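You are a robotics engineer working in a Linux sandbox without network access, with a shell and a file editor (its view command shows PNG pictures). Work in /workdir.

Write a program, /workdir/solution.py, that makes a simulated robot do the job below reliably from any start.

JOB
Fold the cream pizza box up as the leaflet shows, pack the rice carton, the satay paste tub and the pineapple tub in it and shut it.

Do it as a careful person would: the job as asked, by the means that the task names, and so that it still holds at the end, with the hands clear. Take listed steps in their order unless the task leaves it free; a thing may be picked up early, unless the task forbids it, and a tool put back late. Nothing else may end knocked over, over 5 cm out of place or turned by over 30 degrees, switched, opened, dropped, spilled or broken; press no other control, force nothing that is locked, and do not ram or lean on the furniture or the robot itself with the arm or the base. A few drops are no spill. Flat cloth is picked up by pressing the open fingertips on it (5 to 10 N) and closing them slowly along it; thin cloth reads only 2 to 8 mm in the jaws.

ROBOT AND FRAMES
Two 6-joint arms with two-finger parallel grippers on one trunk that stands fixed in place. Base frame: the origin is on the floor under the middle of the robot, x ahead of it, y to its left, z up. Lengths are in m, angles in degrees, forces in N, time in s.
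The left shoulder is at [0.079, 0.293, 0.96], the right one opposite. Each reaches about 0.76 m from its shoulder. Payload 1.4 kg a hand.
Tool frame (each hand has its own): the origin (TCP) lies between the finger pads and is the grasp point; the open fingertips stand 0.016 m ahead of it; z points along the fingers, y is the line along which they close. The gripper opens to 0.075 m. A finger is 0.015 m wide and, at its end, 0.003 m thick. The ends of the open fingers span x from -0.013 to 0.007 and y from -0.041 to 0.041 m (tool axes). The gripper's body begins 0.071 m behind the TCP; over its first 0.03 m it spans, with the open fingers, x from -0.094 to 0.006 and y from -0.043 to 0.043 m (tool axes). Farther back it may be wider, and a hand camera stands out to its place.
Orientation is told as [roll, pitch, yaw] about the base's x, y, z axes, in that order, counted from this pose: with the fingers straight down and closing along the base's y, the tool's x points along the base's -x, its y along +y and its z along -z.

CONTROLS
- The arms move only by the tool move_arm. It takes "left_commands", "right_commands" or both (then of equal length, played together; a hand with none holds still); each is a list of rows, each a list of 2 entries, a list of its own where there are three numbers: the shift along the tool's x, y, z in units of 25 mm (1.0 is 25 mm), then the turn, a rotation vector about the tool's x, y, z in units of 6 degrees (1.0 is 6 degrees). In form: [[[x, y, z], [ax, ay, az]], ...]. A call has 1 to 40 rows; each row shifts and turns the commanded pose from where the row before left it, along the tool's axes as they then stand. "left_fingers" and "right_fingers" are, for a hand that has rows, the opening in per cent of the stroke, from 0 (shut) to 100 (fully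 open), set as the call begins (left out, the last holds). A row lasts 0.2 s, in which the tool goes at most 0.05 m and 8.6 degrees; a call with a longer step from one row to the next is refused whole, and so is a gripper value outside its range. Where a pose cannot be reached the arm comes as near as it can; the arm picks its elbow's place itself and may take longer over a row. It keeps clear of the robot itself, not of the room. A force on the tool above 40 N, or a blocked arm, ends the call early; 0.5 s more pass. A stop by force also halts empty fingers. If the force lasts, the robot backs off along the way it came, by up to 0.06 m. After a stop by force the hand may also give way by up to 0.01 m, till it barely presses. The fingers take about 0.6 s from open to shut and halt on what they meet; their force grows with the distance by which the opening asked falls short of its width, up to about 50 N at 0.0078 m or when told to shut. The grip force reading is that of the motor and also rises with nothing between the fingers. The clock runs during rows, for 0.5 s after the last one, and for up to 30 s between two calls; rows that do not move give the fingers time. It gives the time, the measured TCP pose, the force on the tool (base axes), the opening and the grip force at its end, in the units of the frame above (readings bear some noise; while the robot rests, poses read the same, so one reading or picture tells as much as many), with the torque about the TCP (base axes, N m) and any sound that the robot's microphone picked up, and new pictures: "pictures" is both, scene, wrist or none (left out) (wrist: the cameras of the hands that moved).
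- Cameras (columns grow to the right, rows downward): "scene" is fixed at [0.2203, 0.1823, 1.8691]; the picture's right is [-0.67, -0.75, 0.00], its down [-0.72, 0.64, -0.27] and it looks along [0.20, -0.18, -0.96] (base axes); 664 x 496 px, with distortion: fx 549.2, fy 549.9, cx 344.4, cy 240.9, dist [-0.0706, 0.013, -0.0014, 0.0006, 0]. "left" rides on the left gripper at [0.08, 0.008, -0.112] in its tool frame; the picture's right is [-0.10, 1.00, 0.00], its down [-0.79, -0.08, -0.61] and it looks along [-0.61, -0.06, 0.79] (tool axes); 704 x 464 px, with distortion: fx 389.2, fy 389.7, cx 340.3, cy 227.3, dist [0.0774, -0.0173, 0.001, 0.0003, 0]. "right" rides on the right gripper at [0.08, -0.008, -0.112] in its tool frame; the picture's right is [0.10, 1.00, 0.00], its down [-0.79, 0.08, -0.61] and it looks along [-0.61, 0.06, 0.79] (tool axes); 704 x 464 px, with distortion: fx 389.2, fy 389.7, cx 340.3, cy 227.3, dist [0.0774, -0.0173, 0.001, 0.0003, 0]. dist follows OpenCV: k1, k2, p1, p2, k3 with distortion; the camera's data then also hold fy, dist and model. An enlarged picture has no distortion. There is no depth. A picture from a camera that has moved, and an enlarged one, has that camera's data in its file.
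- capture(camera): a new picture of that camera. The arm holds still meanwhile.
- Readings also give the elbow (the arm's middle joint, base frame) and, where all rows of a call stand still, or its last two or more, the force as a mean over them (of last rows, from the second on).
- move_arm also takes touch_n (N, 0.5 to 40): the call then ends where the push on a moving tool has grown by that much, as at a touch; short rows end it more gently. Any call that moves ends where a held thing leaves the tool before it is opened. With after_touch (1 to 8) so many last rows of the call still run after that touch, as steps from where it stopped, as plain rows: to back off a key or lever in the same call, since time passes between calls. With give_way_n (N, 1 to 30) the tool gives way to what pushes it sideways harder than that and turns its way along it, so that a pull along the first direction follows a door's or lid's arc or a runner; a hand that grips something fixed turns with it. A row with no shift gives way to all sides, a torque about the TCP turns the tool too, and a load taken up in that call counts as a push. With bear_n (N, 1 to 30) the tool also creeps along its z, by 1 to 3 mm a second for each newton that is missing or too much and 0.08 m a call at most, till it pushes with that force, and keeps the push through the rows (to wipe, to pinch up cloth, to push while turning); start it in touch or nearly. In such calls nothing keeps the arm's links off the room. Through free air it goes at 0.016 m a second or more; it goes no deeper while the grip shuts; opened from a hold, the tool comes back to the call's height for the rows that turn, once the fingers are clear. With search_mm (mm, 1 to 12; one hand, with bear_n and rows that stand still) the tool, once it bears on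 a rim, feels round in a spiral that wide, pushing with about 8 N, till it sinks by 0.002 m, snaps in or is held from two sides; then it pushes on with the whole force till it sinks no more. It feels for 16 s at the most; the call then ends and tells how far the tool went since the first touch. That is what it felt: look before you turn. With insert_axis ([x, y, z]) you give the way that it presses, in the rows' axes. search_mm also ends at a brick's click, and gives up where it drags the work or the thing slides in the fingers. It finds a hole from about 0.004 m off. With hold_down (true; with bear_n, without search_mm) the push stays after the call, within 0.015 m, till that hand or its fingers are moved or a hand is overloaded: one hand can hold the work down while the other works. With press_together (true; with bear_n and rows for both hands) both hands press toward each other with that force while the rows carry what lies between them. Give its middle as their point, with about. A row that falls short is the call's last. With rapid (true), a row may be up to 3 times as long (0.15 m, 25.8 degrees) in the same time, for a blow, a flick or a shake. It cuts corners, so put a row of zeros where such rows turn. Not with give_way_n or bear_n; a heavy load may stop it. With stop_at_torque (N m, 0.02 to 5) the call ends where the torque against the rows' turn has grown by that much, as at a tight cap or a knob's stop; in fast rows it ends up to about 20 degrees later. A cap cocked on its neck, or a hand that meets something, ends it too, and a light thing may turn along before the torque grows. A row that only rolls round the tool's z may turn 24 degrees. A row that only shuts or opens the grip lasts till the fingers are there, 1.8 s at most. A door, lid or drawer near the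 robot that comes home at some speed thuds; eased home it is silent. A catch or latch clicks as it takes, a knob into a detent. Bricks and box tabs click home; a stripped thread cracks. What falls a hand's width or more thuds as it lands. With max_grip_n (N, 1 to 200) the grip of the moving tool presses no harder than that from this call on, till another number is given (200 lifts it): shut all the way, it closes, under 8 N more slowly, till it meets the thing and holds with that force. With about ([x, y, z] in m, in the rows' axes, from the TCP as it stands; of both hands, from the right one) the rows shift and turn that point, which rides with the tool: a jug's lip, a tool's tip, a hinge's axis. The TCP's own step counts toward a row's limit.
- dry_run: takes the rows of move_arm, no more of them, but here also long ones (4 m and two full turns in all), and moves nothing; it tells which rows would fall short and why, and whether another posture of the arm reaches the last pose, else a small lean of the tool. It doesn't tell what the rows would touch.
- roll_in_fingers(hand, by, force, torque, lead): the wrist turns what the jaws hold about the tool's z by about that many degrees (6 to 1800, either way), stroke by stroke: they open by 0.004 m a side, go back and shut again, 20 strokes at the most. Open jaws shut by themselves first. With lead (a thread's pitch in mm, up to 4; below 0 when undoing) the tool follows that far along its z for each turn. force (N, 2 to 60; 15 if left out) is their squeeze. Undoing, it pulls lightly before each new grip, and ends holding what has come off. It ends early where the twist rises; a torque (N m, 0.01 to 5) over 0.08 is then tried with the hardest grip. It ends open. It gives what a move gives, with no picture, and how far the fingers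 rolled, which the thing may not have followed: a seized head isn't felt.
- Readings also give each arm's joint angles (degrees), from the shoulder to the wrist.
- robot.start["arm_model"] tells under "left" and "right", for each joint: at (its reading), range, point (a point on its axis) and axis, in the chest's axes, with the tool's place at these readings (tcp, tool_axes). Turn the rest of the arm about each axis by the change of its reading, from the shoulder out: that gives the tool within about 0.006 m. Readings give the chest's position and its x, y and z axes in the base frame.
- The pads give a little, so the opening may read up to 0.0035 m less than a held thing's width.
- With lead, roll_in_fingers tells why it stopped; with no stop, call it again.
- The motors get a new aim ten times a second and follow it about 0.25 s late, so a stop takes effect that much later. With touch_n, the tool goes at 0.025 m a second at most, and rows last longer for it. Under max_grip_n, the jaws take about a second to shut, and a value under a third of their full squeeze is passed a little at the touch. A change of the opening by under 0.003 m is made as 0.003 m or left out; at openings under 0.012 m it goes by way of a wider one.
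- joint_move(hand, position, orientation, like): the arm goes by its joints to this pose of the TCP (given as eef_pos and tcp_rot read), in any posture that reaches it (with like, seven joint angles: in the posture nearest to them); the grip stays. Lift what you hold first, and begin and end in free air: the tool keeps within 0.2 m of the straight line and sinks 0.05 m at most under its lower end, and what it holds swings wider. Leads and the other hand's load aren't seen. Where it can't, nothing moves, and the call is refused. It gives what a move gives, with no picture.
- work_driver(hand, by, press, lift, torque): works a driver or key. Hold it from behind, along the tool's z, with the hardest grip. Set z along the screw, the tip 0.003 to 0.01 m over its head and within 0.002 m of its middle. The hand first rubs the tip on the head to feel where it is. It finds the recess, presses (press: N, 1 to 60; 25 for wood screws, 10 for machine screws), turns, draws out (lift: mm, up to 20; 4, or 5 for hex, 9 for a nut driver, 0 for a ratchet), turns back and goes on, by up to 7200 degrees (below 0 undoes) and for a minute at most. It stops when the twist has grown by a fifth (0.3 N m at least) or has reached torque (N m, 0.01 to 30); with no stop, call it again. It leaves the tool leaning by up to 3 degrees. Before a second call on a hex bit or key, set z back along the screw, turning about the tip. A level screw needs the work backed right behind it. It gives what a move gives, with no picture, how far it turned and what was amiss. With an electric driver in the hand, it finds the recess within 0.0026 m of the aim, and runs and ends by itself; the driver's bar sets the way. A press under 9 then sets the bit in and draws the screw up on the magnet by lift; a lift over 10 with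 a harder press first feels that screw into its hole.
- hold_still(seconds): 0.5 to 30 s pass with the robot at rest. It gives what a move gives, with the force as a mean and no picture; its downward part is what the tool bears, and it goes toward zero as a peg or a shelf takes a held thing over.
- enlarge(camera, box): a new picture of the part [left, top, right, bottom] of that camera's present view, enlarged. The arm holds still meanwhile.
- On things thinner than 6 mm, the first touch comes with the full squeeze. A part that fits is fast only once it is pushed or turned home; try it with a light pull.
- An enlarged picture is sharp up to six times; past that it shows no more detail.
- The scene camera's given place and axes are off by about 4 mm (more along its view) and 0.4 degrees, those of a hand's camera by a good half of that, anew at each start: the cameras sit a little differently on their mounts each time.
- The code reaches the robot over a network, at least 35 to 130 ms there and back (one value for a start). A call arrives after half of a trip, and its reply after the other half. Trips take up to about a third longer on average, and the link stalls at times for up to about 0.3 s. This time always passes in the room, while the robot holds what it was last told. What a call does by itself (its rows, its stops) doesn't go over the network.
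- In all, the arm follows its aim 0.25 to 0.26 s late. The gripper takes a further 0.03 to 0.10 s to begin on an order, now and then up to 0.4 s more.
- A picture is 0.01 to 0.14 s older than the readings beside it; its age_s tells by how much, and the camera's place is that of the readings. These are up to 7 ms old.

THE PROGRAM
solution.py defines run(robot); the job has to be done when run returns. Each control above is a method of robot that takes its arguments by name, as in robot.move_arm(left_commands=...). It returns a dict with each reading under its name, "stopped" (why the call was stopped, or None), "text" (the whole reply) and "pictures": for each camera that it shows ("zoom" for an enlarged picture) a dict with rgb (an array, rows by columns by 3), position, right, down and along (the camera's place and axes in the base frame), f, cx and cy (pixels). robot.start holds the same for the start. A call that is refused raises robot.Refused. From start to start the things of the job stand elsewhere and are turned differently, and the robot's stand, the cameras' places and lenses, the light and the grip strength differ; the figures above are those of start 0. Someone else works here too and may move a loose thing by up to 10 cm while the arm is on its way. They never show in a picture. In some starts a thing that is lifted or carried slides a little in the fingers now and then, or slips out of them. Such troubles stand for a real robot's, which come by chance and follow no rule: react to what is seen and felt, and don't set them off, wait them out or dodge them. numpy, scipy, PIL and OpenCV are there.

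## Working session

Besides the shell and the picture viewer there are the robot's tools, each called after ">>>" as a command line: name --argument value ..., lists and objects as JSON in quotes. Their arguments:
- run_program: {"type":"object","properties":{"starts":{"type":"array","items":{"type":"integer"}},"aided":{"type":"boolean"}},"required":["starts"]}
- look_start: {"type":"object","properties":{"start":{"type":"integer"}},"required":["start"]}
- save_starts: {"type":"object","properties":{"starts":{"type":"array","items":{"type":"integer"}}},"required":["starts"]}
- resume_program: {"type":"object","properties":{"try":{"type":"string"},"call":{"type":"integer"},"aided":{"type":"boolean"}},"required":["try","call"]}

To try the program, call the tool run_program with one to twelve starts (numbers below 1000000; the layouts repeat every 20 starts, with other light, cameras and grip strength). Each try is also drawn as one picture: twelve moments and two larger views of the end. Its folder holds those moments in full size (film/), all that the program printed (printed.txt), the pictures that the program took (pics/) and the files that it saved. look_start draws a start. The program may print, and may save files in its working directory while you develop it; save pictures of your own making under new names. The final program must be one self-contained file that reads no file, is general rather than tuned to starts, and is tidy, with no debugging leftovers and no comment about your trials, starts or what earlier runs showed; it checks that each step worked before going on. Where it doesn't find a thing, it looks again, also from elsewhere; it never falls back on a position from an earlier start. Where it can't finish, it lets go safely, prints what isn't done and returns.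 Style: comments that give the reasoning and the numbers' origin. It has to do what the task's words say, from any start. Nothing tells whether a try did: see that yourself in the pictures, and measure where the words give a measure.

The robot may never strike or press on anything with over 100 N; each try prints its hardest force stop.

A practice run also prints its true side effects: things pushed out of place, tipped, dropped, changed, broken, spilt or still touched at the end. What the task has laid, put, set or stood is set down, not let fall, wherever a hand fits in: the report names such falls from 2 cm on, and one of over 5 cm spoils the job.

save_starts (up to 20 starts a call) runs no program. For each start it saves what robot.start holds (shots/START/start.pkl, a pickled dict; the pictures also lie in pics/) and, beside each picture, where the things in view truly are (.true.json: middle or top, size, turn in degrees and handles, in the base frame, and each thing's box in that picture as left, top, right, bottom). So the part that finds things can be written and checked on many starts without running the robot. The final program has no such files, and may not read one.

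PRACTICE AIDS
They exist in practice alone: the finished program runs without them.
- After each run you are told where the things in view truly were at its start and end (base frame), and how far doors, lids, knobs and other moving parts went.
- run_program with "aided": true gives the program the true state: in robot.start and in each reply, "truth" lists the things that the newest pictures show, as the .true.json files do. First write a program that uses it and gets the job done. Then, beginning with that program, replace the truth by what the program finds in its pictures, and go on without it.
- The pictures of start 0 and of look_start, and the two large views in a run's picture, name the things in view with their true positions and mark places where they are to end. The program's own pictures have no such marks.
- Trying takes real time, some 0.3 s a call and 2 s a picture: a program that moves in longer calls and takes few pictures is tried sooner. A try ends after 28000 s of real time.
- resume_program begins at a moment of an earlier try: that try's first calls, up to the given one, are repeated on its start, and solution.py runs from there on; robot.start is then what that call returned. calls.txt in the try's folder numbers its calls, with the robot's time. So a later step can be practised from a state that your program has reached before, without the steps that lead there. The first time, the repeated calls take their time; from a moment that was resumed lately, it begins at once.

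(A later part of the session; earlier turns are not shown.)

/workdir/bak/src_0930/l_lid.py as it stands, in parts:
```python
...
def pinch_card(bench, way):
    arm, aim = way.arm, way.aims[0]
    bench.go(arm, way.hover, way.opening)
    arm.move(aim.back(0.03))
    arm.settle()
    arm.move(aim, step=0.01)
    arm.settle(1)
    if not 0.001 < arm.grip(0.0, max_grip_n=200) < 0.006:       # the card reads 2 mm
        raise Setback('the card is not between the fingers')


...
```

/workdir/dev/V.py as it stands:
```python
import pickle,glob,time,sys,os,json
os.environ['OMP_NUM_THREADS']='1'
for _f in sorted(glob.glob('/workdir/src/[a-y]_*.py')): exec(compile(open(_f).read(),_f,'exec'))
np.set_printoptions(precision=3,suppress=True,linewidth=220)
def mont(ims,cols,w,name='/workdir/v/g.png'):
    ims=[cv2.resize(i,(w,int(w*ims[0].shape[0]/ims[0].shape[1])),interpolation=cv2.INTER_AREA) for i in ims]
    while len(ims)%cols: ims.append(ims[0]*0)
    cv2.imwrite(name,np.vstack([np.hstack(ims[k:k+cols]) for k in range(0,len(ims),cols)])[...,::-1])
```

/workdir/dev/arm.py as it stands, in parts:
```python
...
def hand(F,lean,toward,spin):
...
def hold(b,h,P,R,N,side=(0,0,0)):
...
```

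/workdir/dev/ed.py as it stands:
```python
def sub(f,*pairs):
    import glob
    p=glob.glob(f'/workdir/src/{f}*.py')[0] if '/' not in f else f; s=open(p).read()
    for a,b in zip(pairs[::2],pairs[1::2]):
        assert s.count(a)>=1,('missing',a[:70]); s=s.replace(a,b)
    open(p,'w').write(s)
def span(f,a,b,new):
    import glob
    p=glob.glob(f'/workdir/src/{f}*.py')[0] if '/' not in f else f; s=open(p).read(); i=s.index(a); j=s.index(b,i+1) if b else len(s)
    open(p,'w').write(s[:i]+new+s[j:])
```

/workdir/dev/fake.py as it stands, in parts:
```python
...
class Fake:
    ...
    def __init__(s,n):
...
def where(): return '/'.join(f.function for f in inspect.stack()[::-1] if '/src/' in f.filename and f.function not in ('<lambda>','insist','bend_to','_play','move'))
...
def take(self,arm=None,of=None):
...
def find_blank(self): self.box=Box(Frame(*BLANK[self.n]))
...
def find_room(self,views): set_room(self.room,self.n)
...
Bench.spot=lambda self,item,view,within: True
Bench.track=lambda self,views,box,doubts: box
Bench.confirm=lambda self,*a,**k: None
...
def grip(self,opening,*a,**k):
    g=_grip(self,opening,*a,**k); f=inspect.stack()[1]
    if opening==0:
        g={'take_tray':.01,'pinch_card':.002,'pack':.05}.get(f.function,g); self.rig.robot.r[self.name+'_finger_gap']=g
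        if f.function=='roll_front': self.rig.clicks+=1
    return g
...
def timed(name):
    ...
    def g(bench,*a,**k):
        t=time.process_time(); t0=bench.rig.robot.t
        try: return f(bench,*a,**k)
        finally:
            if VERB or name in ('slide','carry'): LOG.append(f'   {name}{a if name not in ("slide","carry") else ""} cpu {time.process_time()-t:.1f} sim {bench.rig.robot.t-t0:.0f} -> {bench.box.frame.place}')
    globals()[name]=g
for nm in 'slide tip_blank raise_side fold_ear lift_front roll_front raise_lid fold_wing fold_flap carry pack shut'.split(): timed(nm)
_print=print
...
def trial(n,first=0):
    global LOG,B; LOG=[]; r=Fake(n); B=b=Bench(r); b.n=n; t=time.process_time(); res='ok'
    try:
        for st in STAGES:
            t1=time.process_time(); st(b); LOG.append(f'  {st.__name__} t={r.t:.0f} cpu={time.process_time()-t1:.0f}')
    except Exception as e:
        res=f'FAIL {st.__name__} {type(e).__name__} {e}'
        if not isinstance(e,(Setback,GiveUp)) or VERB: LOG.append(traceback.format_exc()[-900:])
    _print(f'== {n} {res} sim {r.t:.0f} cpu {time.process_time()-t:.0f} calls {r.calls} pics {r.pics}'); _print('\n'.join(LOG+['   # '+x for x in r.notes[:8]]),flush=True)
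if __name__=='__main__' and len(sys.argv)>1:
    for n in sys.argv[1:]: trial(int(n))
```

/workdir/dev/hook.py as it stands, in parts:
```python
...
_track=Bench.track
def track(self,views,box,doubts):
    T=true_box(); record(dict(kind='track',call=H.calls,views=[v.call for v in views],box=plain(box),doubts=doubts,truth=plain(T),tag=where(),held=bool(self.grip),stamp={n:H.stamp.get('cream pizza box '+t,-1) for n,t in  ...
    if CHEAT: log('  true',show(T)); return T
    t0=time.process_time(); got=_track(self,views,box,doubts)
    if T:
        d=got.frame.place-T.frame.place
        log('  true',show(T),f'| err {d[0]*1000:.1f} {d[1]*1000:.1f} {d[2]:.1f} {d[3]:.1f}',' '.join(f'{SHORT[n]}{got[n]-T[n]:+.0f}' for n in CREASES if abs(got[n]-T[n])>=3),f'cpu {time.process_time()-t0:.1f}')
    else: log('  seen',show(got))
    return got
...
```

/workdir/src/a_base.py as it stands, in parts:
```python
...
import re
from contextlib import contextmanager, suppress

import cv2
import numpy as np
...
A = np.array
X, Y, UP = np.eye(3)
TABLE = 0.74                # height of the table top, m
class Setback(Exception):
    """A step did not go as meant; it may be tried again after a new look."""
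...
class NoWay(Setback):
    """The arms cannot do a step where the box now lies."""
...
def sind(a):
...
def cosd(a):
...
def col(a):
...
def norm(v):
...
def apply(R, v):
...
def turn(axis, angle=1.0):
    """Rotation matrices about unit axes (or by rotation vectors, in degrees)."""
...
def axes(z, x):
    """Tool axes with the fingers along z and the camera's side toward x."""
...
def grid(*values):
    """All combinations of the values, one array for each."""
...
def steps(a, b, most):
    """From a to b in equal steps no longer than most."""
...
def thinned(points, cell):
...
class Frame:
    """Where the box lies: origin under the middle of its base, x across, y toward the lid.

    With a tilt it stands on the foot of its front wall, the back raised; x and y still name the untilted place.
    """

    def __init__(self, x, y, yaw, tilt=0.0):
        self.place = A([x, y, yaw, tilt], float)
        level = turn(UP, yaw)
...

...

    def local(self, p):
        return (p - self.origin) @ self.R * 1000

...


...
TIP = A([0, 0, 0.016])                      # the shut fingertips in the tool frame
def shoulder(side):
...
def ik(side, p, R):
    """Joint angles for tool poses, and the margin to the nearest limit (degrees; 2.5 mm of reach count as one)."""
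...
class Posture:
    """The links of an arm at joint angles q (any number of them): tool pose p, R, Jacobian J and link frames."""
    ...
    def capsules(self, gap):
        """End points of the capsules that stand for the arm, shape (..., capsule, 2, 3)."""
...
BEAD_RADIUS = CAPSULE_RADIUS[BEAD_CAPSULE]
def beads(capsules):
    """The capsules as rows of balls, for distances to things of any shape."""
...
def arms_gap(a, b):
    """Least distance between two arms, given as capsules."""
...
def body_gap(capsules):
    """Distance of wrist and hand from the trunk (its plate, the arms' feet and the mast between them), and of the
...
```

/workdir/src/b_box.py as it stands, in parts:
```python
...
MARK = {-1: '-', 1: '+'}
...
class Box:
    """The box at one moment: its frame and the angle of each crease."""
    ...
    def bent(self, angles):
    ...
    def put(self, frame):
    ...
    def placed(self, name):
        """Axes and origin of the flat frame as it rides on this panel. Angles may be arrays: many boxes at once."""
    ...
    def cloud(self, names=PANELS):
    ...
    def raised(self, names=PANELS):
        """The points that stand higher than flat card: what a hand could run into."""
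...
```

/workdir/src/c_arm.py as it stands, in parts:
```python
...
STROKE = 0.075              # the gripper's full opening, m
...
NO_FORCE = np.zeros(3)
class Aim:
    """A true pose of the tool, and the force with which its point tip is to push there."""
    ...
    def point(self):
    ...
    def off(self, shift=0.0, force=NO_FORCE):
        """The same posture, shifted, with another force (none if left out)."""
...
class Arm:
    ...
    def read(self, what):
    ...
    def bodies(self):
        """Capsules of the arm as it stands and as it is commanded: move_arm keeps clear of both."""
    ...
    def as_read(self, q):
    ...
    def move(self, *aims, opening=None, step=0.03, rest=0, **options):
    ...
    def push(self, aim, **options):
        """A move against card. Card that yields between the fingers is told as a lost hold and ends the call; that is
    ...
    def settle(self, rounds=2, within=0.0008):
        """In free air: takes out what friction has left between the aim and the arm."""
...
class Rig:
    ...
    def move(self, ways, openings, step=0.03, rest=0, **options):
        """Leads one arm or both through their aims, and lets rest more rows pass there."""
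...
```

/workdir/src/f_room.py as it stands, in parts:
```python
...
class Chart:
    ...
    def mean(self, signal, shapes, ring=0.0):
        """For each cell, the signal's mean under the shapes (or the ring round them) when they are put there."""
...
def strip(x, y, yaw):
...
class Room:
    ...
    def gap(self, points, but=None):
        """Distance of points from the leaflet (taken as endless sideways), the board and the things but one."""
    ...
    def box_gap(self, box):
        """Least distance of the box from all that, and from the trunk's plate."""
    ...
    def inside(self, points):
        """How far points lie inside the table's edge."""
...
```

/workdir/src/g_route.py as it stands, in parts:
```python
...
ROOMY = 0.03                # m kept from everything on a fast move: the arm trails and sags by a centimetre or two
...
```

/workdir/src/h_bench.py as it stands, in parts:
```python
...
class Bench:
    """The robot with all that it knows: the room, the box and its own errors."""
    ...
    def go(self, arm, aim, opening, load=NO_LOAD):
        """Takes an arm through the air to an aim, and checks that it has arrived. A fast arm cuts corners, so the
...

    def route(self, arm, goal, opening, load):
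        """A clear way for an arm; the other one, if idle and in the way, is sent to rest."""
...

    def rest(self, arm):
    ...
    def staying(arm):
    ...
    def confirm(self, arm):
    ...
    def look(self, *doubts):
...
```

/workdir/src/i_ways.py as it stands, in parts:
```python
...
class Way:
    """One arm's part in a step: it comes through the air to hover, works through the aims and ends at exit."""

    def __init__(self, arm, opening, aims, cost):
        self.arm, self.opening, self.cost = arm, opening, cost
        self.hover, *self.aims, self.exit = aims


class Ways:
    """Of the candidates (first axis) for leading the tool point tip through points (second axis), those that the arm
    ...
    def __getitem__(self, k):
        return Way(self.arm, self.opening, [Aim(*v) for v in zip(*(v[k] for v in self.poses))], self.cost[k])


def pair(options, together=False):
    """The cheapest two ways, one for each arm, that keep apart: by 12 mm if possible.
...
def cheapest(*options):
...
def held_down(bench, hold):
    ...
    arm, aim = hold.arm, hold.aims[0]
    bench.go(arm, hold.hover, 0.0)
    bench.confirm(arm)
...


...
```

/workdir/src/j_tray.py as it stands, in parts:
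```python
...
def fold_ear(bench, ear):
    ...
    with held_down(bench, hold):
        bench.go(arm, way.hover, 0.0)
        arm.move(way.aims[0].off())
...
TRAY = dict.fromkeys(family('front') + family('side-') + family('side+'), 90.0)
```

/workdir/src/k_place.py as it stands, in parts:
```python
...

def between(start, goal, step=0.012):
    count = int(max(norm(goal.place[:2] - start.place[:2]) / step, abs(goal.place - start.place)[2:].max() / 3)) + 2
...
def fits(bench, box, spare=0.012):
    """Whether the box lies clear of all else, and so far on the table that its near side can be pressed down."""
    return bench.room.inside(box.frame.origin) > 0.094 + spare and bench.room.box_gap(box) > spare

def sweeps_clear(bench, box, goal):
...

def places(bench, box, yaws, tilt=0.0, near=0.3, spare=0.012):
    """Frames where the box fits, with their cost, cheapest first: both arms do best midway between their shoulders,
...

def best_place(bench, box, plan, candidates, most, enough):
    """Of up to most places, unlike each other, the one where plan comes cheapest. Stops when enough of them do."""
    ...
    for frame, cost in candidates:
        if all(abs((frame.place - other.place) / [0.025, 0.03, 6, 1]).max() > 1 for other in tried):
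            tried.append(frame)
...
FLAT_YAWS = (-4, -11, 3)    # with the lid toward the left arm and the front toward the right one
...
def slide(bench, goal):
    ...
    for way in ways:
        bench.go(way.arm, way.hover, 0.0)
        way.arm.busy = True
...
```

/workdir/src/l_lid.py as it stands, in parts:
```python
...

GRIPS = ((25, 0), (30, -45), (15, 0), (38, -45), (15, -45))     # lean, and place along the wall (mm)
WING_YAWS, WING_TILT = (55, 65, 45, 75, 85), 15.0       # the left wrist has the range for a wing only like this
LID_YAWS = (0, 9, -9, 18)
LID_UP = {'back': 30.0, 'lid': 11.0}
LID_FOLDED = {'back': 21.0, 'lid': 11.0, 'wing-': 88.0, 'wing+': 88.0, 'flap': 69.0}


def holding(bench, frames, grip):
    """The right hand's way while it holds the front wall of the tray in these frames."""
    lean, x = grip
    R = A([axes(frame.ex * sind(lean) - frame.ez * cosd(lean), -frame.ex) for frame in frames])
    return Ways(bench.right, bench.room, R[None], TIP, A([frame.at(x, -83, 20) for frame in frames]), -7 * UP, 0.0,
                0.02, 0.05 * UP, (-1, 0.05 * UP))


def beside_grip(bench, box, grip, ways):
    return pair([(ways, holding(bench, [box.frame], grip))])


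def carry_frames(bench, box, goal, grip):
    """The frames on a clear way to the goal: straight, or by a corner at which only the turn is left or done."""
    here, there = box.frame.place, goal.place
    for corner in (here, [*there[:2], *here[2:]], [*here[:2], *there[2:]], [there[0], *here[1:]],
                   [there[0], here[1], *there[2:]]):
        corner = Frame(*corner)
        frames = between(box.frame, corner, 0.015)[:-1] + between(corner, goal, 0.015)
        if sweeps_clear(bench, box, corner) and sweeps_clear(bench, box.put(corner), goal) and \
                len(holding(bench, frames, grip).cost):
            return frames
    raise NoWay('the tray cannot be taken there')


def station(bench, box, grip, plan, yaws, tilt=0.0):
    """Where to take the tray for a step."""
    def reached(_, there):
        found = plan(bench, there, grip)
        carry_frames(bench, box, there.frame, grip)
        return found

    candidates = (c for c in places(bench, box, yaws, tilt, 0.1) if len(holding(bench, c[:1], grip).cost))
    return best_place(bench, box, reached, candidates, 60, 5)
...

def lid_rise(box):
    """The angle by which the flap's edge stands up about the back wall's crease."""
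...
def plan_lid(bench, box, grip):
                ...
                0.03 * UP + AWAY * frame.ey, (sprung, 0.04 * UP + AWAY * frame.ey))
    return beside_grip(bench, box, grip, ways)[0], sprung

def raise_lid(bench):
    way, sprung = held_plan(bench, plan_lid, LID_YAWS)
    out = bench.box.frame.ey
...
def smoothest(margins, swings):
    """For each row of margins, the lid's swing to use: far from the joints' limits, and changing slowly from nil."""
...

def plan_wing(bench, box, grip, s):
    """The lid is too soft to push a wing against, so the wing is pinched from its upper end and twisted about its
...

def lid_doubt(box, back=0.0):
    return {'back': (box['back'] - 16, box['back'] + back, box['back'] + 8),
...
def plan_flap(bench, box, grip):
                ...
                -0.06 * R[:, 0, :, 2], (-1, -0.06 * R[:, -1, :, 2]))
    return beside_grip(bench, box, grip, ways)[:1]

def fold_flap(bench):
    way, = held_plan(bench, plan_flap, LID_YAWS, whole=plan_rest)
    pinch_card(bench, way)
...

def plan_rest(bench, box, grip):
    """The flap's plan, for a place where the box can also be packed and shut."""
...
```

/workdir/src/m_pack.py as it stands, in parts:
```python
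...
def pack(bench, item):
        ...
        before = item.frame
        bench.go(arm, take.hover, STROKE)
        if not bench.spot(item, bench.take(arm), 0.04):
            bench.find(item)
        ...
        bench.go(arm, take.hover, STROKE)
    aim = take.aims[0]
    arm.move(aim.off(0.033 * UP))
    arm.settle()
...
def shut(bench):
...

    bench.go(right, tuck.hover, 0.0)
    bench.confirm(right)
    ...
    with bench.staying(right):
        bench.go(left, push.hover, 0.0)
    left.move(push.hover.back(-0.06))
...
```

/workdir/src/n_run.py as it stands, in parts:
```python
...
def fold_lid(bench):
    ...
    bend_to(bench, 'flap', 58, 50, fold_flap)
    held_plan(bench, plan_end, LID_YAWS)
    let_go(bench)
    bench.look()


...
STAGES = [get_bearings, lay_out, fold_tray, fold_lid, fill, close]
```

```bash
cd /workdir; cp -r src bak/src_1030; python3 - <<'E'
exec(open('/workdir/dev/ed.py').read())
span('a_','''        self.place = A([x, y, yaw, tilt], float)''','''    def local(self, p):''','''        self.place = A(np.broadcast_arrays(x, y, yaw, tilt), float)
        level = turn(UP, yaw)
        self.R = level @ turn(X, tilt)
        self.origin = col(x) * X + col(y) * Y + TABLE * UP + (level - self.R) @ A([0, -0.088, 0])
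        self.ex, self.ey, self.ez = np.moveaxis(self.R, -1, 0)

    def at(self, *mm):
        """Base frame point(s) for box coordinates: at(x, y, z) or at(array)."""
        return self.origin + apply(self.R, A(mm if len(mm) > 1 else mm[0], float)) / 1000

''')
sub('a_','''x and y still name the untilted place.
''','''x and y still name the untilted place.
    Arrays stand for many places at once.
''')
sub('i_','''    def __init__(self, arm, opening, aims, cost):
        self.arm, self.opening, self.cost = arm, opening, cost''','''    def __init__(self, arm, opening, aims, cost, bodies):
        self.arm, self.opening, self.cost, self.bodies = arm, opening, cost, bodies''',
'''        return Way(self.arm, self.opening, [Aim(*v) for v in zip(*(v[k] for v in self.poses))], self.cost[k])''',
'''        aims = [Aim(*v) for v in zip(*(v[k] for v in self.poses))]
        return Way(self.arm, self.opening, aims, self.cost[k], self.bodies[k])''',
'bench.go(arm, hold.hover, 0.0)','bench.approach(hold)','bench.go(arm, way.hover, way.opening)','bench.approach(way)')
sub('j_','bench.go(arm, way.hover, way.opening)','bench.approach(way)','bench.go(arm, way.hover, 0.0)','bench.approach(way)')
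sub('k_','bench.go(way.arm, way.hover, 0.0)','bench.approach(way)')
sub('m_','bench.go(right, tuck.hover, 0.0)','bench.approach(tuck)','bench.go(left, push.hover, 0.0)','bench.approach(push)','''        bench.go(arm, take.hover, STROKE)
        if not''','''        bench.approach(take)
        if not''','''        bench.go(arm, take.hover, STROKE)
    aim''','''        bench.approach(take)
    aim''','''    aim = take.aims[0]
''','''    bench.make_room(put)
    aim = take.aims[0]
''')
sub('h_','''    def route(self, arm, goal, opening, load):''','''    def make_room(self, way):
        """Sends the other arm to rest if it is idle and near any posture of this way."""
        other = way.arm.other
        if not other.busy and arms_gap(way.bodies[:, :, None], other.bodies()).min() < ROOMY:
            with self.staying(way.arm):
                self.rest(other)

    def approach(self, way):
        self.make_room(way)
        self.go(way.arm, way.hover, way.opening)

    def route(self, arm, goal, opening, load):''')
span('k_','def places(','def best_place','''def places(bench, box, yaws, tilts=(0,), near=0.3, spare=0.012, strain=None):
    """Frames where the box fits, with their cost, cheapest first: both arms do best midway between their shoulders,
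    0.32 m ahead of them. near weighs the distance from where the box is; the first of the yaws is preferred.
    strain gives a further cost for many frames at once."""
    spots = A(grid(np.arange(0.32, 0.5, 0.01), np.arange(-0.02, 0.3, 0.0125), yaws, tilts))
    spots = spots[:, bench.room.inside(Frame(*spots).origin) > OVER_TABLE + spare]
    samples = box.frame.local(thinned(box.cloud(), 0.05))
    x, y, yaw, _ = spots = spots[:, bench.room.gap(Frame(*col(spots)).at(samples)).min(1) > spare]
    cost = 100 * (np.hypot(x - 0.385, 0.6 * (y - 0.05)) + near * norm(np.c_[x, y] - box.frame.place[:2]))
    cost += 0.1 * abs(yaw - yaws[0]) + (strain(Frame(*spots)) if strain and len(x) else 0)
    for i in np.argsort(cost)[:np.isfinite(cost).sum()]:
        if fits(bench, box.put(Frame(*spots[:, i])), spare):
            yield Frame(*spots[:, i]), cost[i]


''')
sub('k_','> 0.094 + spare and bench','> OVER_TABLE + spare and bench','''def between(''','''OVER_TABLE = 0.094      # m from the box's middle to where its near side is pressed down


def between(''','[0.025, 0.03, 6, 1]','[0.025, 0.03, 6, 5]')
span('l_','GRIPS = ','def lid_rise','''GRIPS = ((25, 0), (30, -45), (15, 0), (38, -45), (15, -45))     # lean, and place along the wall (mm)
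LID_YAWS = (0, 9, -9, 18)
LID_FOLDED = {'back': 21.0, 'lid': 11.0, 'wing-': 88.0, 'wing+': 88.0, 'flap': 69.0}


def grip_pose(frame, grip):
    lean, x = grip
    return frame.at(x, -83, 20), axes(frame.ex * sind(lean) - frame.ez * cosd(lean), -frame.ex)


def holding(bench, frames, grip):
    """The right hand's way while it holds the front wall of the tray in these frames."""
    points, R = grip_pose(Frame(*A([frame.place for frame in frames]).T), grip)
    return Ways(bench.right, bench.room, R[None], TIP, points, -7 * UP, 0.0, 0.038, 0.05 * UP, (-1, 0.05 * UP))


def beside_grip(bench, box, grip, ways):
    return pair([(ways, holding(bench, [box.frame], grip))])[0]


def carry_frames(bench, box, goal, grip):
    """The frames on a clear way to the goal: straight, or by a corner at which only the turn is left or done."""
    here, there = box.frame.place, goal.place
    for corner in (here, [*there[:2], *here[2:]], [*here[:2], *there[2:]], [there[0], *here[1:]],
                   [there[0], here[1], *there[2:]]):
        corner = Frame(*corner)
        frames = between(box.frame, corner, 0.015)[:-1] + between(corner, goal, 0.015)
        if sweeps_clear(bench, box, corner) and sweeps_clear(bench, box.put(corner), goal) and \\
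                len(holding(bench, frames, grip).cost):
            return frames
    raise NoWay('the tray cannot be taken there')


def leeway(arm, points, R):
    """How far the arm is from its joints' limits (degrees) and, less 5, from the robot's body (mm)."""
    q, margin = ik(arm.side, points - R @ TIP, R)
    free = margin > 0
    margin[free] = np.minimum(margin[free], 1000 * body_gap(Posture(arm.side, arm.as_read(q[free])).capsules(0.02)) + 5)
    return margin


def station(bench, box, grip, plan, yaws, tilts, left_leeway):
    """The best place for a step to which the tray can be taken with this grip; it may be where it is."""
    def reached(_, there):
        found = plan(bench, there, grip)
        carry_frames(bench, box, there.frame, grip)
        return found

    def strain(frames):
        margin = leeway(bench.right, *grip_pose(frames, grip))
        if left_leeway:
            margin = np.minimum(margin, left_leeway(box.put(frames)))
        return np.where(margin > 6, 0.6 * np.maximum(22 - margin, 0), np.inf)

    cheapest(holding(bench, [box.frame], grip))
    here = [(box.frame, 0)] * (box.frame.place[3] in tilts and fits(bench, box, 0.003))
    return best_place(bench, box, reached, chain(here, places(bench, box, yaws, tilts, 0.1, strain=strain)), 25, 4)


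def held_plan(bench, plan, yaws=LID_YAWS, tilts=(0,), left_leeway=None):
    """The plan for a step on the held tray, which is first gripped anew and taken elsewhere if need be."""
    if bench.grip and norm(bench.box.frame.local(bench.held_at.at(0, -83, 0)) - [0, -83, 0]) > 20:
        let_go(bench)
    for grip in dict.fromkeys([bench.grip or GRIPS[0], *GRIPS]):
        start = bench.held_at if grip == bench.grip else Frame(*bench.box.frame.place[:3])
        with suppress(NoWay):
            goal = station(bench, bench.box.put(start), grip, plan, yaws, tilts, left_leeway)
            break
    else:
        raise NoWay('there is no place for the tray where the arms can do it')
    if grip != bench.grip:
        let_go(bench)
        take_tray(bench, grip)
    if goal is not start:
        carry(bench, goal)
    return plan(bench, bench.box, grip)


def take_tray(bench, grip):
    way = cheapest(holding(bench, [bench.box.frame], grip))
    arm, aim = way.arm, way.aims[0]
    bench.approach(way)
    bench.confirm(arm)
    arm.move(aim.off(0.032 * UP))
    arm.settle()
    arm.move(aim.off(), step=0.01)
    if not 0.006 < arm.grip(0.0, max_grip_n=30) < 0.016:        # the double wall is 10 mm thick
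        raise Setback('the front wall is not between the fingers')
    arm.move(aim, step=0.01)
    arm.busy, bench.grip, bench.held_at = True, grip, bench.box.frame


def carry(bench, goal):
    frames = carry_frames(bench, bench.box.put(bench.held_at), goal, bench.grip)
    way = cheapest(holding(bench, frames, bench.grip))
    swept = cKDTree(np.vstack([bench.box.put(frame).raised() for frame in frames[::2]]))
    if (swept.query(beads(bench.left.bodies()[0]))[0] - BEAD_RADIUS).min() < ROOMY:
        bench.rest(bench.left)
    bench.make_room(way)
    way.arm.move(*[aim.off(0.001 * UP) for aim in way.aims])
    way.arm.settle()
    way.arm.move(way.aims[-1])
    bench.box, bench.held_at = bench.box.put(goal), goal
    bench.look()


def let_go(bench):
    if bench.grip:
        if bench.held_at.place[3]:
            carry(bench, Frame(*bench.held_at.place[:3]))
        way = cheapest(holding(bench, [bench.held_at], bench.grip))
        way.arm.move(way.aims[0].off())
        way.arm.grip(0.03, max_grip_n=200)
        way.arm.move(way.exit, step=0.015)
        way.arm.busy, bench.grip = False, None
        bench.look()


''')
sub('l_','beside_grip(bench, box, grip, ways)[0], sprung','beside_grip(bench, box, grip, ways), sprung','held_plan(bench, plan_lid, LID_YAWS)','held_plan(bench, plan_lid)','beside_grip(bench, box, grip, ways)[:1]','beside_grip(bench, box, grip, ways),',"held_plan(bench, plan_flap, LID_YAWS, whole=plan_rest)","held_plan(bench, plan_flap)")
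span('l_','def plan_wing(','def lid_doubt','''# The lid is too soft to push a wing against, so the wing is pinched from its upper end and twisted about its crease.
# The left wrist has the range for that only with the tray turned and tipped so that the lid leans toward its shoulder.
# The hand has to lean outward for the inner finger to fit into the closing fold; where that takes too much room, the
# wing is first brought half way with a straighter hand.
WING_YAWS, WING_TILTS = (45, 35, 55, 25, 65, 15, 75), (0, 10, 20)
FULL_TWIST, HALF_TWIST = (30, 168), (5, 112)        # the hand's lean, and how far the wing is bent
WING_GOOD = 80      # degrees from which a wing slides inside the side wall
WING_CLEAR = 0.04   # m by which the hand comes and goes along its fingers


def swung(box, swing):
    return box.bent({'back': box['back'] + 0.55 * swing, 'lid': box['lid'] + 0.45 * swing})


def twisting(box, s, angle, lean):
    """The fingertips' place and the tool's axes while they hold a wing at this angle."""
    across, along, normal = np.moveaxis(box.placed('lid')[0], -1, 0)
    wing = s * across * col(cosd(angle)) + normal * col(sind(angle))
    return box.at('lid', (s * 77, 264.5, 1.5)) + 0.029 * wing, axes(-along * cosd(lean) - wing * sind(lean), -wing)


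def wing_leeway(bench, box, s, lean, end):
    """A quick estimate of the left arm's leeway in a twist, for many places of the box."""
    start, *angles = np.linspace(box['wing' + MARK[s]], end, 4)
    points, R = twisting(box, s, start, lean)
    margins = [leeway(bench.left, points - back * R[..., 2], R) for back in (0, WING_CLEAR)]
    margins += [np.max([leeway(bench.left, *twisting(swung(box, swing), s, angle, lean)) for swing in (-12, 0, 12)], 0)
                for angle in angles]
    return np.min(margins, 0)


def plan_wing(bench, box, grip, s, lean, end):
    """The lid may be swung during the twist where that spares the wrist."""
    angles, swings = steps(box['wing' + MARK[s]], end, 8), np.arange(-24, 25, 6.)
    points, R = twisting(swung(box, swings), s, col(angles), lean)
    margins = leeway(bench.left, points, R)
    margins[:, [bench.room.box_gap(swung(box, swing)) < 0.008 for swing in swings]] = -20
    path = np.arange(len(angles)), smoothest(margins, swings)
    R, sprung = R[path], int(np.searchsorted(angles, 0.58 * (end - 14)))
    ways = Ways(bench.left, bench.room, R[None], TIP, points[path], NO_FORCE, 0.1 * abs(swings[path[1]]).mean(), 0.034,
                -WING_CLEAR * R[0, :, 2], (sprung, -WING_CLEAR * R[sprung, :, 2]))
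    return beside_grip(bench, box, grip, ways), sprung


def fold_wing(bench, s):
    def plan(twist):
        return held_plan(bench, lambda *at: plan_wing(*at, s, *twist), WING_YAWS, WING_TILTS,
                         lambda boxes: wing_leeway(bench, boxes, s, *twist))

    try:
        way, sprung = plan(FULL_TWIST)
    except NoWay:
        if bench.box['wing' + MARK[s]] > 45:
            raise
        way, sprung = plan(HALF_TWIST)
    pinch_card(bench, way)
    way.arm.move(*way.aims[1:], step=0.012, rest=5)
    way.arm.move(*way.aims[sprung:][::-1])
    way.arm.grip(0.026, rest=2)
    way.arm.move(way.exit, step=0.015)
    bench.look(lid_doubt(bench.box), {'wing' + MARK[s]: (-5, 75, 125)})


''')
span('l_','def plan_rest',None,'')
s=open('/workdir/src/l_lid.py').read().rstrip()+'\n'; open('/workdir/src/l_lid.py','w').write(s)
sub('n_','''    held_plan(bench, plan_end, LID_YAWS)
    let_go(bench)
    bench.look()
''','''    held_plan(bench, plan_end)
    let_go(bench)
''')
sub('a_','from contextlib import contextmanager, suppress\n','from contextlib import contextmanager, suppress\nfrom itertools import chain\n')
sub('/workdir/dev/fake.py',"lift_front roll_front","rock_tray curl_front lock_front take_tray","'roll_front'","'seat_inner_wall'","'pack':.05}","'pack':.05,'seat_inner_wall':.009}","Bench.track=lambda self,views,box,doubts: box","""def track(self,views,box,doubts):
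    for s in '+-':
        if any('wing'+s in d for d in doubts):
            fr=[f for f in inspect.stack() if f.function=='fold_wing'][0].frame.f_locals; box=box.bent({'wing'+s:88 if abs(fr['way'].aims[-1].R[:,2]@box.placed('lid')[0][:,0])>.3 else 57}); LOG.append(f'   wing{s} -> {box["wing"+s]} cost {fr["way"].cost:.1f} grip {self.grip}')
    return box
Bench.track=track""")
E
cat > /tmp/f1.py <<'E'
exec(open('/workdir/dev/fake.py').read().replace("if __name__","if 0 and __name__"))
def lay(b):
    b.find_blank(); b.find_room(None)
    for arm in b.arms: b.rest(arm)
    b.box=Box(next(places(b, b.box, FLAT_YAWS, spare=0.018))[0],{**TRAY,'back':20})
STAGES[:]=[lay]+STAGES[3:]
for n in sys.argv[1:]: trial(int(n))
E
(timeout 560 python3 /tmp/f1.py 0 6 9 2 4 > /tmp/o1.txt 2>&1 &) ; timeout 560 python3 /tmp/f1.py 7 16 13 15 18 > /tmp/o2.txt 2>&1; sleep 20; cat /tmp/o1.txt /tmp/o2.txt | cut -c1-170
```

```text
== 0 FAIL fold_lid TypeError can't multiply sequence by non-int of type 'numpy.bool' sim 6 cpu 0 calls 4 pics 0
  lay t=6 cpu=0
^
  File "/workdir/src/n_run.py", line 32, in insist
    step()
    ~~~~^^
  File "/workdir/src/n_run.py", line 71, in <lambda>
    insist(bench, 'raising the lid', lambda: raise_lid(bench), lambda: lid_rise(bench.box) > 28)
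                                             ~~~~~~~~~^^^^^^^
  File "<string>", line 89, in g
  File "/workdir/src/l_lid.py", line 147, in raise_lid
    way, sprung = held_plan(bench, plan_lid)
                  ~~~~~~~~~^^^^^^^^^^^^^^^^^
  File "/workdir/src/l_lid.py", line 72, in held_plan
    goal = station(bench, bench.box.put(start), grip, plan, yaws, tilts, left_leeway)
  File "/workdir/src/l_lid.py", line 61, in station
    here = [(box.frame, 0)] * (box.frame.place[3] in tilts and fits(bench, box, 0.003))
           ~~~~~~~~~~~~~~~~~^~~~~~~~~~~~~~~~~~~~~~~~~~~~~~~~~~~~~~~~~~~~~~~~~~~~~~~~~~~
TypeError: can't multiply sequence by non-int of type 'numpy.bool'

== 6 FAIL fold_lid TypeError can't multiply sequence by non-int of type 'numpy.bool' sim 6 cpu 0 calls 4 pics 0
  lay t=6 cpu=0
^
  File "/workdir/src/n_run.py", line 32, in insist
    step()
    ~~~~^^
  File "/workdir/src/n_run.py", line 71, in <lambda>
    insist(bench, 'raising the lid', lambda: raise_lid(bench), lambda: lid_rise(bench.box) > 28)
                                             ~~~~~~~~~^^^^^^^
  File "<string>", line 89, in g
  File "/workdir/src/l_lid.py", line 147, in raise_lid
    way, sprung = held_plan(bench, plan_lid)
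                  ~~~~~~~~~^^^^^^^^^^^^^^^^^
  File "/workdir/src/l_lid.py", line 72, in held_plan
    goal = station(bench, bench.box.put(start), grip, plan, yaws, tilts, left_leeway)
  File "/workdir/src/l_lid.py", line 61, in station
    here = [(box.frame, 0)] * (box.frame.place[3] in tilts and fits(bench, box, 0.003))
           ~~~~~~~~~~~~~~~~~^~~~~~~~~~~~~~~~~~~~~~~~~~~~~~~~~~~~~~~~~~~~~~~~~~~~~~~~~~~
TypeError: can't multiply sequence by non-int of type 'numpy.bool'

== 9 FAIL fold_lid TypeError can't multiply sequence by non-int of type 'numpy.bool' sim 6 cpu 0 calls 4 pics 0
  lay t=6 cpu=0
^
  File "/workdir/src/n_run.py", line 32, in insist
    step()
    ~~~~^^
  File "/workdir/src/n_run.py", line 71, in <lambda>
    insist(bench, 'raising the lid', lambda: raise_lid(bench), lambda: lid_rise(bench.box) > 28)
                                             ~~~~~~~~~^^^^^^^
  File "<string>", line 89, in g
  File "/workdir/src/l_lid.py", line 147, in raise_lid
    way, sprung = held_plan(bench, plan_lid)
                  ~~~~~~~~~^^^^^^^^^^^^^^^^^
  File "/workdir/src/l_lid.py", line 72, in held_plan
    goal = station(bench, bench.box.put(start), grip, plan, yaws, tilts, left_leeway)
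  File "/workdir/src/l_lid.py", line 61, in station
    here = [(box.frame, 0)] * (box.frame.place[3] in tilts and fits(bench, box, 0.003))
           ~~~~~~~~~~~~~~~~~^~~~~~~~~~~~~~~~~~~~~~~~~~~~~~~~~~~~~~~~~~~~~~~~~~~~~~~~~~~
TypeError: can't multiply sequence by non-int of type 'numpy.bool'

== 2 FAIL fold_lid TypeError can't multiply sequence by non-int of type 'numpy.bool' sim 7 cpu 0 calls 4 pics 0
  lay t=7 cpu=0
^
  File "/workdir/src/n_run.py", line 32, in insist
    step()
    ~~~~^^
  File "/workdir/src/n_run.py", line 71, in <lambda>
    insist(bench, 'raising the lid', lambda: raise_lid(bench), lambda: lid_rise(bench.box) > 28)
                                             ~~~~~~~~~^^^^^^^
  File "<string>", line 89, in g
  File "/workdir/src/l_lid.py", line 147, in raise_lid
    way, sprung = held_plan(bench, plan_lid)
                  ~~~~~~~~~^^^^^^^^^^^^^^^^^
  File "/workdir/src/l_lid.py", line 72, in held_plan
    goal = station(bench, bench.box.put(start), grip, plan, yaws, tilts, left_leeway)
  File "/workdir/src/l_lid.py", line 61, in station
    here = [(box.frame, 0)] * (box.frame.place[3] in tilts and fits(bench, box, 0.003))
           ~~~~~~~~~~~~~~~~~^~~~~~~~~~~~~~~~~~~~~~~~~~~~~~~~~~~~~~~~~~~~~~~~~~~~~~~~~~~
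TypeError: can't multiply sequence by non-int of type 'numpy.bool'

== 4 FAIL fold_lid TypeError can't multiply sequence by non-int of type 'numpy.bool' sim 8 cpu 0 calls 4 pics 0
  lay t=8 cpu=0
^
  File "/workdir/src/n_run.py", line 32, in insist
    step()
    ~~~~^^
  File "/workdir/src/n_run.py", line 71, in <lambda>
    insist(bench, 'raising the lid', lambda: raise_lid(bench), lambda: lid_rise(bench.box) > 28)
                                             ~~~~~~~~~^^^^^^^
  File "<string>", line 89, in g
  File "/workdir/src/l_lid.py", line 147, in raise_lid
    way, sprung = held_plan(bench, plan_lid)
                  ~~~~~~~~~^^^^^^^^^^^^^^^^^
  File "/workdir/src/l_lid.py", line 72, in held_plan
    goal = station(bench, bench.box.put(start), grip, plan, yaws, tilts, left_leeway)
  File "/workdir/src/l_lid.py", line 61, in station
    here = [(box.frame, 0)] * (box.frame.place[3] in tilts and fits(bench, box, 0.003))
           ~~~~~~~~~~~~~~~~~^~~~~~~~~~~~~~~~~~~~~~~~~~~~~~~~~~~~~~~~~~~~~~~~~~~~~~~~~~~
TypeError: can't multiply sequence by non-int of type 'numpy.bool'

== 7 FAIL fold_lid TypeError can't multiply sequence by non-int of type 'numpy.bool' sim 7 cpu 0 calls 4 pics 0
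  lay t=7 cpu=0
^
  File "/workdir/src/n_run.py", line 32, in insist
    step()
    ~~~~^^
  File "/workdir/src/n_run.py", line 71, in <lambda>
    insist(bench, 'raising the lid', lambda: raise_lid(bench), lambda: lid_rise(bench.box) > 28)
                                             ~~~~~~~~~^^^^^^^
  File "<string>", line 89, in g
  File "/workdir/src/l_lid.py", line 147, in raise_lid
    way, sprung = held_plan(bench, plan_lid)
                  ~~~~~~~~~^^^^^^^^^^^^^^^^^
  File "/workdir/src/l_lid.py", line 72, in held_plan
    goal = station(bench, bench.box.put(start), grip, plan, yaws, tilts, left_leeway)
  File "/workdir/src/l_lid.py", line 61, in station
    here = [(box.frame, 0)] * (box.frame.place[3] in tilts and fits(bench, box, 0.003))
           ~~~~~~~~~~~~~~~~~^~~~~~~~~~~~~~~~~~~~~~~~~~~~~~~~~~~~~~~~~~~~~~~~~~~~~~~~~~~
TypeError: can't multiply sequence by non-int of type 'numpy.bool'

== 16 FAIL fold_lid TypeError can't multiply sequence by non-int of type 'numpy.bool' sim 7 cpu 0 calls 4 pics 0
  lay t=7 cpu=0
^
  File "/workdir/src/n_run.py", line 32, in insist
    step()
    ~~~~^^
  File "/workdir/src/n_run.py", line 71, in <lambda>
    insist(bench, 'raising the lid', lambda: raise_lid(bench), lambda: lid_rise(bench.box) > 28)
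                                             ~~~~~~~~~^^^^^^^
  File "<string>", line 89, in g
  File "/workdir/src/l_lid.py", line 147, in raise_lid
    way, sprung = held_plan(bench, plan_lid)
                  ~~~~~~~~~^^^^^^^^^^^^^^^^^
  File "/workdir/src/l_lid.py", line 72, in held_plan
    goal = station(bench, bench.box.put(start), grip, plan, yaws, tilts, left_leeway)
  File "/workdir/src/l_lid.py", line 61, in station
    here = [(box.frame, 0)] * (box.frame.place[3] in tilts and fits(bench, box, 0.003))
           ~~~~~~~~~~~~~~~~~^~~~~~~~~~~~~~~~~~~~~~~~~~~~~~~~~~~~~~~~~~~~~~~~~~~~~~~~~~~
TypeError: can't multiply sequence by non-int of type 'numpy.bool'

== 13 FAIL fold_lid TypeError can't multiply sequence by non-int of type 'numpy.bool' sim 7 cpu 0 calls 4 pics 0
  lay t=7 cpu=0
^
  File "/workdir/src/n_run.py", line 32, in insist
    step()
    ~~~~^^
  File "/workdir/src/n_run.py", line 71, in <lambda>
    insist(bench, 'raising the lid', lambda: raise_lid(bench), lambda: lid_rise(bench.box) > 28)
                                             ~~~~~~~~~^^^^^^^
  File "<string>", line 89, in g
  File "/workdir/src/l_lid.py", line 147, in raise_lid
    way, sprung = held_plan(bench, plan_lid)
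                  ~~~~~~~~~^^^^^^^^^^^^^^^^^
  File "/workdir/src/l_lid.py", line 72, in held_plan
    goal = station(bench, bench.box.put(start), grip, plan, yaws, tilts, left_leeway)
  File "/workdir/src/l_lid.py", line 61, in station
    here = [(box.frame, 0)] * (box.frame.place[3] in tilts and fits(bench, box, 0.003))
           ~~~~~~~~~~~~~~~~~^~~~~~~~~~~~~~~~~~~~~~~~~~~~~~~~~~~~~~~~~~~~~~~~~~~~~~~~~~~
TypeError: can't multiply sequence by non-int of type 'numpy.bool'

== 15 FAIL fold_lid TypeError can't multiply sequence by non-int of type 'numpy.bool' sim 6 cpu 0 calls 4 pics 0
  lay t=6 cpu=0
^
  File "/workdir/src/n_run.py", line 32, in insist
    step()
    ~~~~^^
  File "/workdir/src/n_run.py", line 71, in <lambda>
    insist(bench, 'raising the lid', lambda: raise_lid(bench), lambda: lid_rise(bench.box) > 28)
                                             ~~~~~~~~~^^^^^^^
  File "<string>", line 89, in g
  File "/workdir/src/l_lid.py", line 147, in raise_lid
    way, sprung = held_plan(bench, plan_lid)
                  ~~~~~~~~~^^^^^^^^^^^^^^^^^
  File "/workdir/src/l_lid.py", line 72, in held_plan
    goal = station(bench, bench.box.put(start), grip, plan, yaws, tilts, left_leeway)
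  File "/workdir/src/l_lid.py", line 61, in station
    here = [(box.frame, 0)] * (box.frame.place[3] in tilts and fits(bench, box, 0.003))
           ~~~~~~~~~~~~~~~~~^~~~~~~~~~~~~~~~~~~~~~~~~~~~~~~~~~~~~~~~~~~~~~~~~~~~~~~~~~~
TypeError: can't multiply sequence by non-int of type 'numpy.bool'

== 18 FAIL fold_lid TypeError can't multiply sequence by non-int of type 'numpy.bool' sim 6 cpu 0 calls 4 pics 0
  lay t=6 cpu=0
^
  File "/workdir/src/n_run.py", line 32, in insist
    step()
    ~~~~^^
  File "/workdir/src/n_run.py", line 71, in <lambda>
    insist(bench, 'raising the lid', lambda: raise_lid(bench), lambda: lid_rise(bench.box) > 28)
                                             ~~~~~~~~~^^^^^^^
  File "<string>", line 89, in g
  File "/workdir/src/l_lid.py", line 147, in raise_lid
    way, sprung = held_plan(bench, plan_lid)
                  ~~~~~~~~~^^^^^^^^^^^^^^^^^
  File "/workdir/src/l_lid.py", line 72, in held_plan
    goal = station(bench, bench.box.put(start), grip, plan, yaws, tilts, left_leeway)
  File "/workdir/src/l_lid.py", line 61, in station
    here = [(box.frame, 0)] * (box.frame.place[3] in tilts and fits(bench, box, 0.003))
           ~~~~~~~~~~~~~~~~~^~~~~~~~~~~~~~~~~~~~~~~~~~~~~~~~~~~~~~~~~~~~~~~~~~~~~~~~~~~
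TypeError: can't multiply sequence by non-int of type 'numpy.bool'
```

```bash
cd /workdir; python3 - <<'E'
exec(open('/workdir/dev/ed.py').read())
sub('l_',"[(box.frame, 0)] * (box.frame.place[3] in tilts and fits(bench, box, 0.003))","[(box.frame, 0)] if box.frame.place[3] in tilts and fits(bench, box, 0.003) else []")
sub('/workdir/dev/fake.py',"[-900:]","[-350:]","""f'   {name}{a if name not in ("slide","carry") else ""} cpu {time.process_time()-t:.1f} sim {bench.rig.robot.t-t0:.0f} -> {bench.box.frame.place}'""","""f'{name} {(bench.box.frame.place*[1000,1000,1,1]).round().astype(int).tolist()}'""","""_print('\\n'.join(LOG+""","""_print(';'.join(x.strip() for x in LOG+""")
E
timeout 560 python3 /tmp/f1.py 0 2>&1 | tail -12 | cut -c1-900
```

```text
== 0 ok sim 324 cpu 19 calls 185 pics 36
lay t=6 cpu=0;carry [410, 68, 9, 0];carry [410, 42, 55, 10];wing+ -> 88 cost 1.1 grip (25, 0);carry [410, 42, 35, 10];wing- -> 88 cost 1.2 grip (25, 0);carry [410, 68, 9, 0];fold_lid t=213 cpu=16;fill t=274 cpu=1;close t=324 cpu=1
```

```bash
cd /workdir; dev/mk cheat=1 from=078_start0:592; (timeout 1500 python3 /tmp/f1.py 6 9 2 4 7 16 13 15 18 1 3 5 8 10 11 12 14 17 19 > /tmp/o1.txt 2>&1 &)
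```

```text
2665 lines
```

>>> resume_program --try "078_start0" --call 592 --aided true

```text
start 0: the program ran to its end; ended at 1151 s after 248 calls; force stops 0; side effects: none; picture: runs/080_start0/film.png
truly, at the start (base frame, m): cream pizza box middle [0.525, 0.201, 0.742], turned 5.0 degrees; rice carton middle [0.539, -0.101, 0.764], turned -34.0 degrees; cream pizza box inside top [0.525, 0.203, 0.743], turned 5.0 degrees; satay paste tub middle [0.441, -0.244, 0.765], turned -34.0 degrees; pineapple tub middle [0.489, -0.174, 0.765], turned -34.0 degrees; cream pizza box left side middle [0.422, 0.191, 0.742], turned to -0.0 degrees (shut 90.0, open 0.0); cream pizza box left front ear middle [0.432, 0.08, 0.742], turned to 0.0 degrees (shut 90.0, open 0.0); cream pizza box left back ear middle [0.412, 0.3, 0.742], turned to -0.0 degrees (shut 90.0, open 0.0); cream pizza box front wall middle [0.535, 0.092, 0.742], turned to -0.0 degrees (shut 90.0, open 0.0); cream pizza box back wall middle [0.515, 0.31, 0.742], turned to -0.0 degrees (shut 90.0, open 0.0); cream pizza box wall top middle [0.538, 0.066, 0.742], turned to 0.0 degrees (shut 90.0, open 0.0); cream pizza box left lid wing middle [0.411, 0.408, 0.741], turned to 0.0 degrees (shut 90.0, open 0.0); cream pizza box inner wall middle [0.54, 0.041, 0.742], turned to 0.0 degrees (shut 90.0, open 0.0); cream pizza box lid middle [0.506, 0.413, 0.741], turned to 0.0 degrees (shut 90.0, open 0.0); cream pizza box right side middle [0.629, 0.211, 0.742], turned to -0.0 degrees (shut 90.0, open 0.0); cream pizza box right front ear middle [0.639, 0.099, 0.742], turned to 0.0 degrees (shut 90.0, open 0.0)
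truly, at the end (base frame, m): cream pizza box middle [0.404, 0.044, 0.741], turned 16.0 degrees; rice carton middle [0.391, 0.077, 0.758], turned 15.0 degrees; cream pizza box inside top [0.404, 0.046, 0.743], turned 16.0 degrees; satay paste tub middle [0.377, 0.002, 0.759], turned -4.0 degrees; pineapple tub middle [0.442, 0.02, 0.759], turned -21.0 degrees; cream pizza box left lid wing middle [0.309, 0.097, 0.855], turned to 88.6 degrees (shut 90.0, open 0.0); cream pizza box lid middle [0.379, 0.135, 0.856], turned to 51.5 degrees (shut 90.0, open 0.0); cream pizza box lid flap middle [0.388, 0.1, 0.942], turned to 53.4 degrees (shut 90.0, open 0.0); cream pizza box wall top middle [0.426, -0.036, 0.787], turned to 83.6 degrees (shut 90.0, open 0.0); cream pizza box left front ear middle [0.375, -0.05, 0.764], turned to 89.6 degrees (shut 90.0, open 0.0); cream pizza box front wall middle [0.427, -0.039, 0.764], turned to 89.4 degrees (shut 90.0, open 0.0); cream pizza box inner wall middle [0.425, -0.032, 0.765], turned to 95.4 degrees (shut 90.0, open 0.0); cream pizza box left back ear middle [0.327, 0.11, 0.764], turned to 89.0 degrees (shut 90.0, open 0.0); cream pizza box back wall middle [0.377, 0.141, 0.759], turned to 52.5 degrees (shut 90.0, open 0.0); rice kit board middle [0.489, -0.174, 0.744], turned -34.0 degrees; cream pizza box right lid wing middle [0.458, 0.139, 0.855], turned to 88.5 degrees (shut 90.0, open 0.0)
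truly, parts that move: cream pizza box left side turns from 90 (shut) to 0 (open) degrees: -0 at the start, -0 to 90.5 on the way, 89.3 at the end; cream pizza box left front ear turns from 90 (shut) to 0 (open) degrees: 0 at the start, 0 to 95.7 on the way, 89.6 at the end; cream pizza box left back ear turns from 90 (shut) to 0 (open) degrees: -0 at the start, -0 to 90 on the way, 89 at the end; cream pizza box front wall turns from 90 (shut) to 0 (open) degrees: -0 at the start, -0 to 90.8 on the way, 89.4 at the end; cream pizza box back wall turns from 90 (shut) to 0 (open) degrees: -0 at the start, -0 to 90.6 on the way, 52.5 at the end; cream pizza box wall top turns from 90 (shut) to 0 (open) degrees: 0 at the start, 0 to 98.4 on the way, 83.6 at the end; cream pizza box left lid wing turns from 90 (shut) to 0 (open) degrees: 0 at the start, 0 to 163.3 on the way, 88.6 at the end; cream pizza box inner wall turns from 90 (shut) to 0 (open) degrees: 0 at the start, 0 to 110.7 on the way, 95.4 at the end
```

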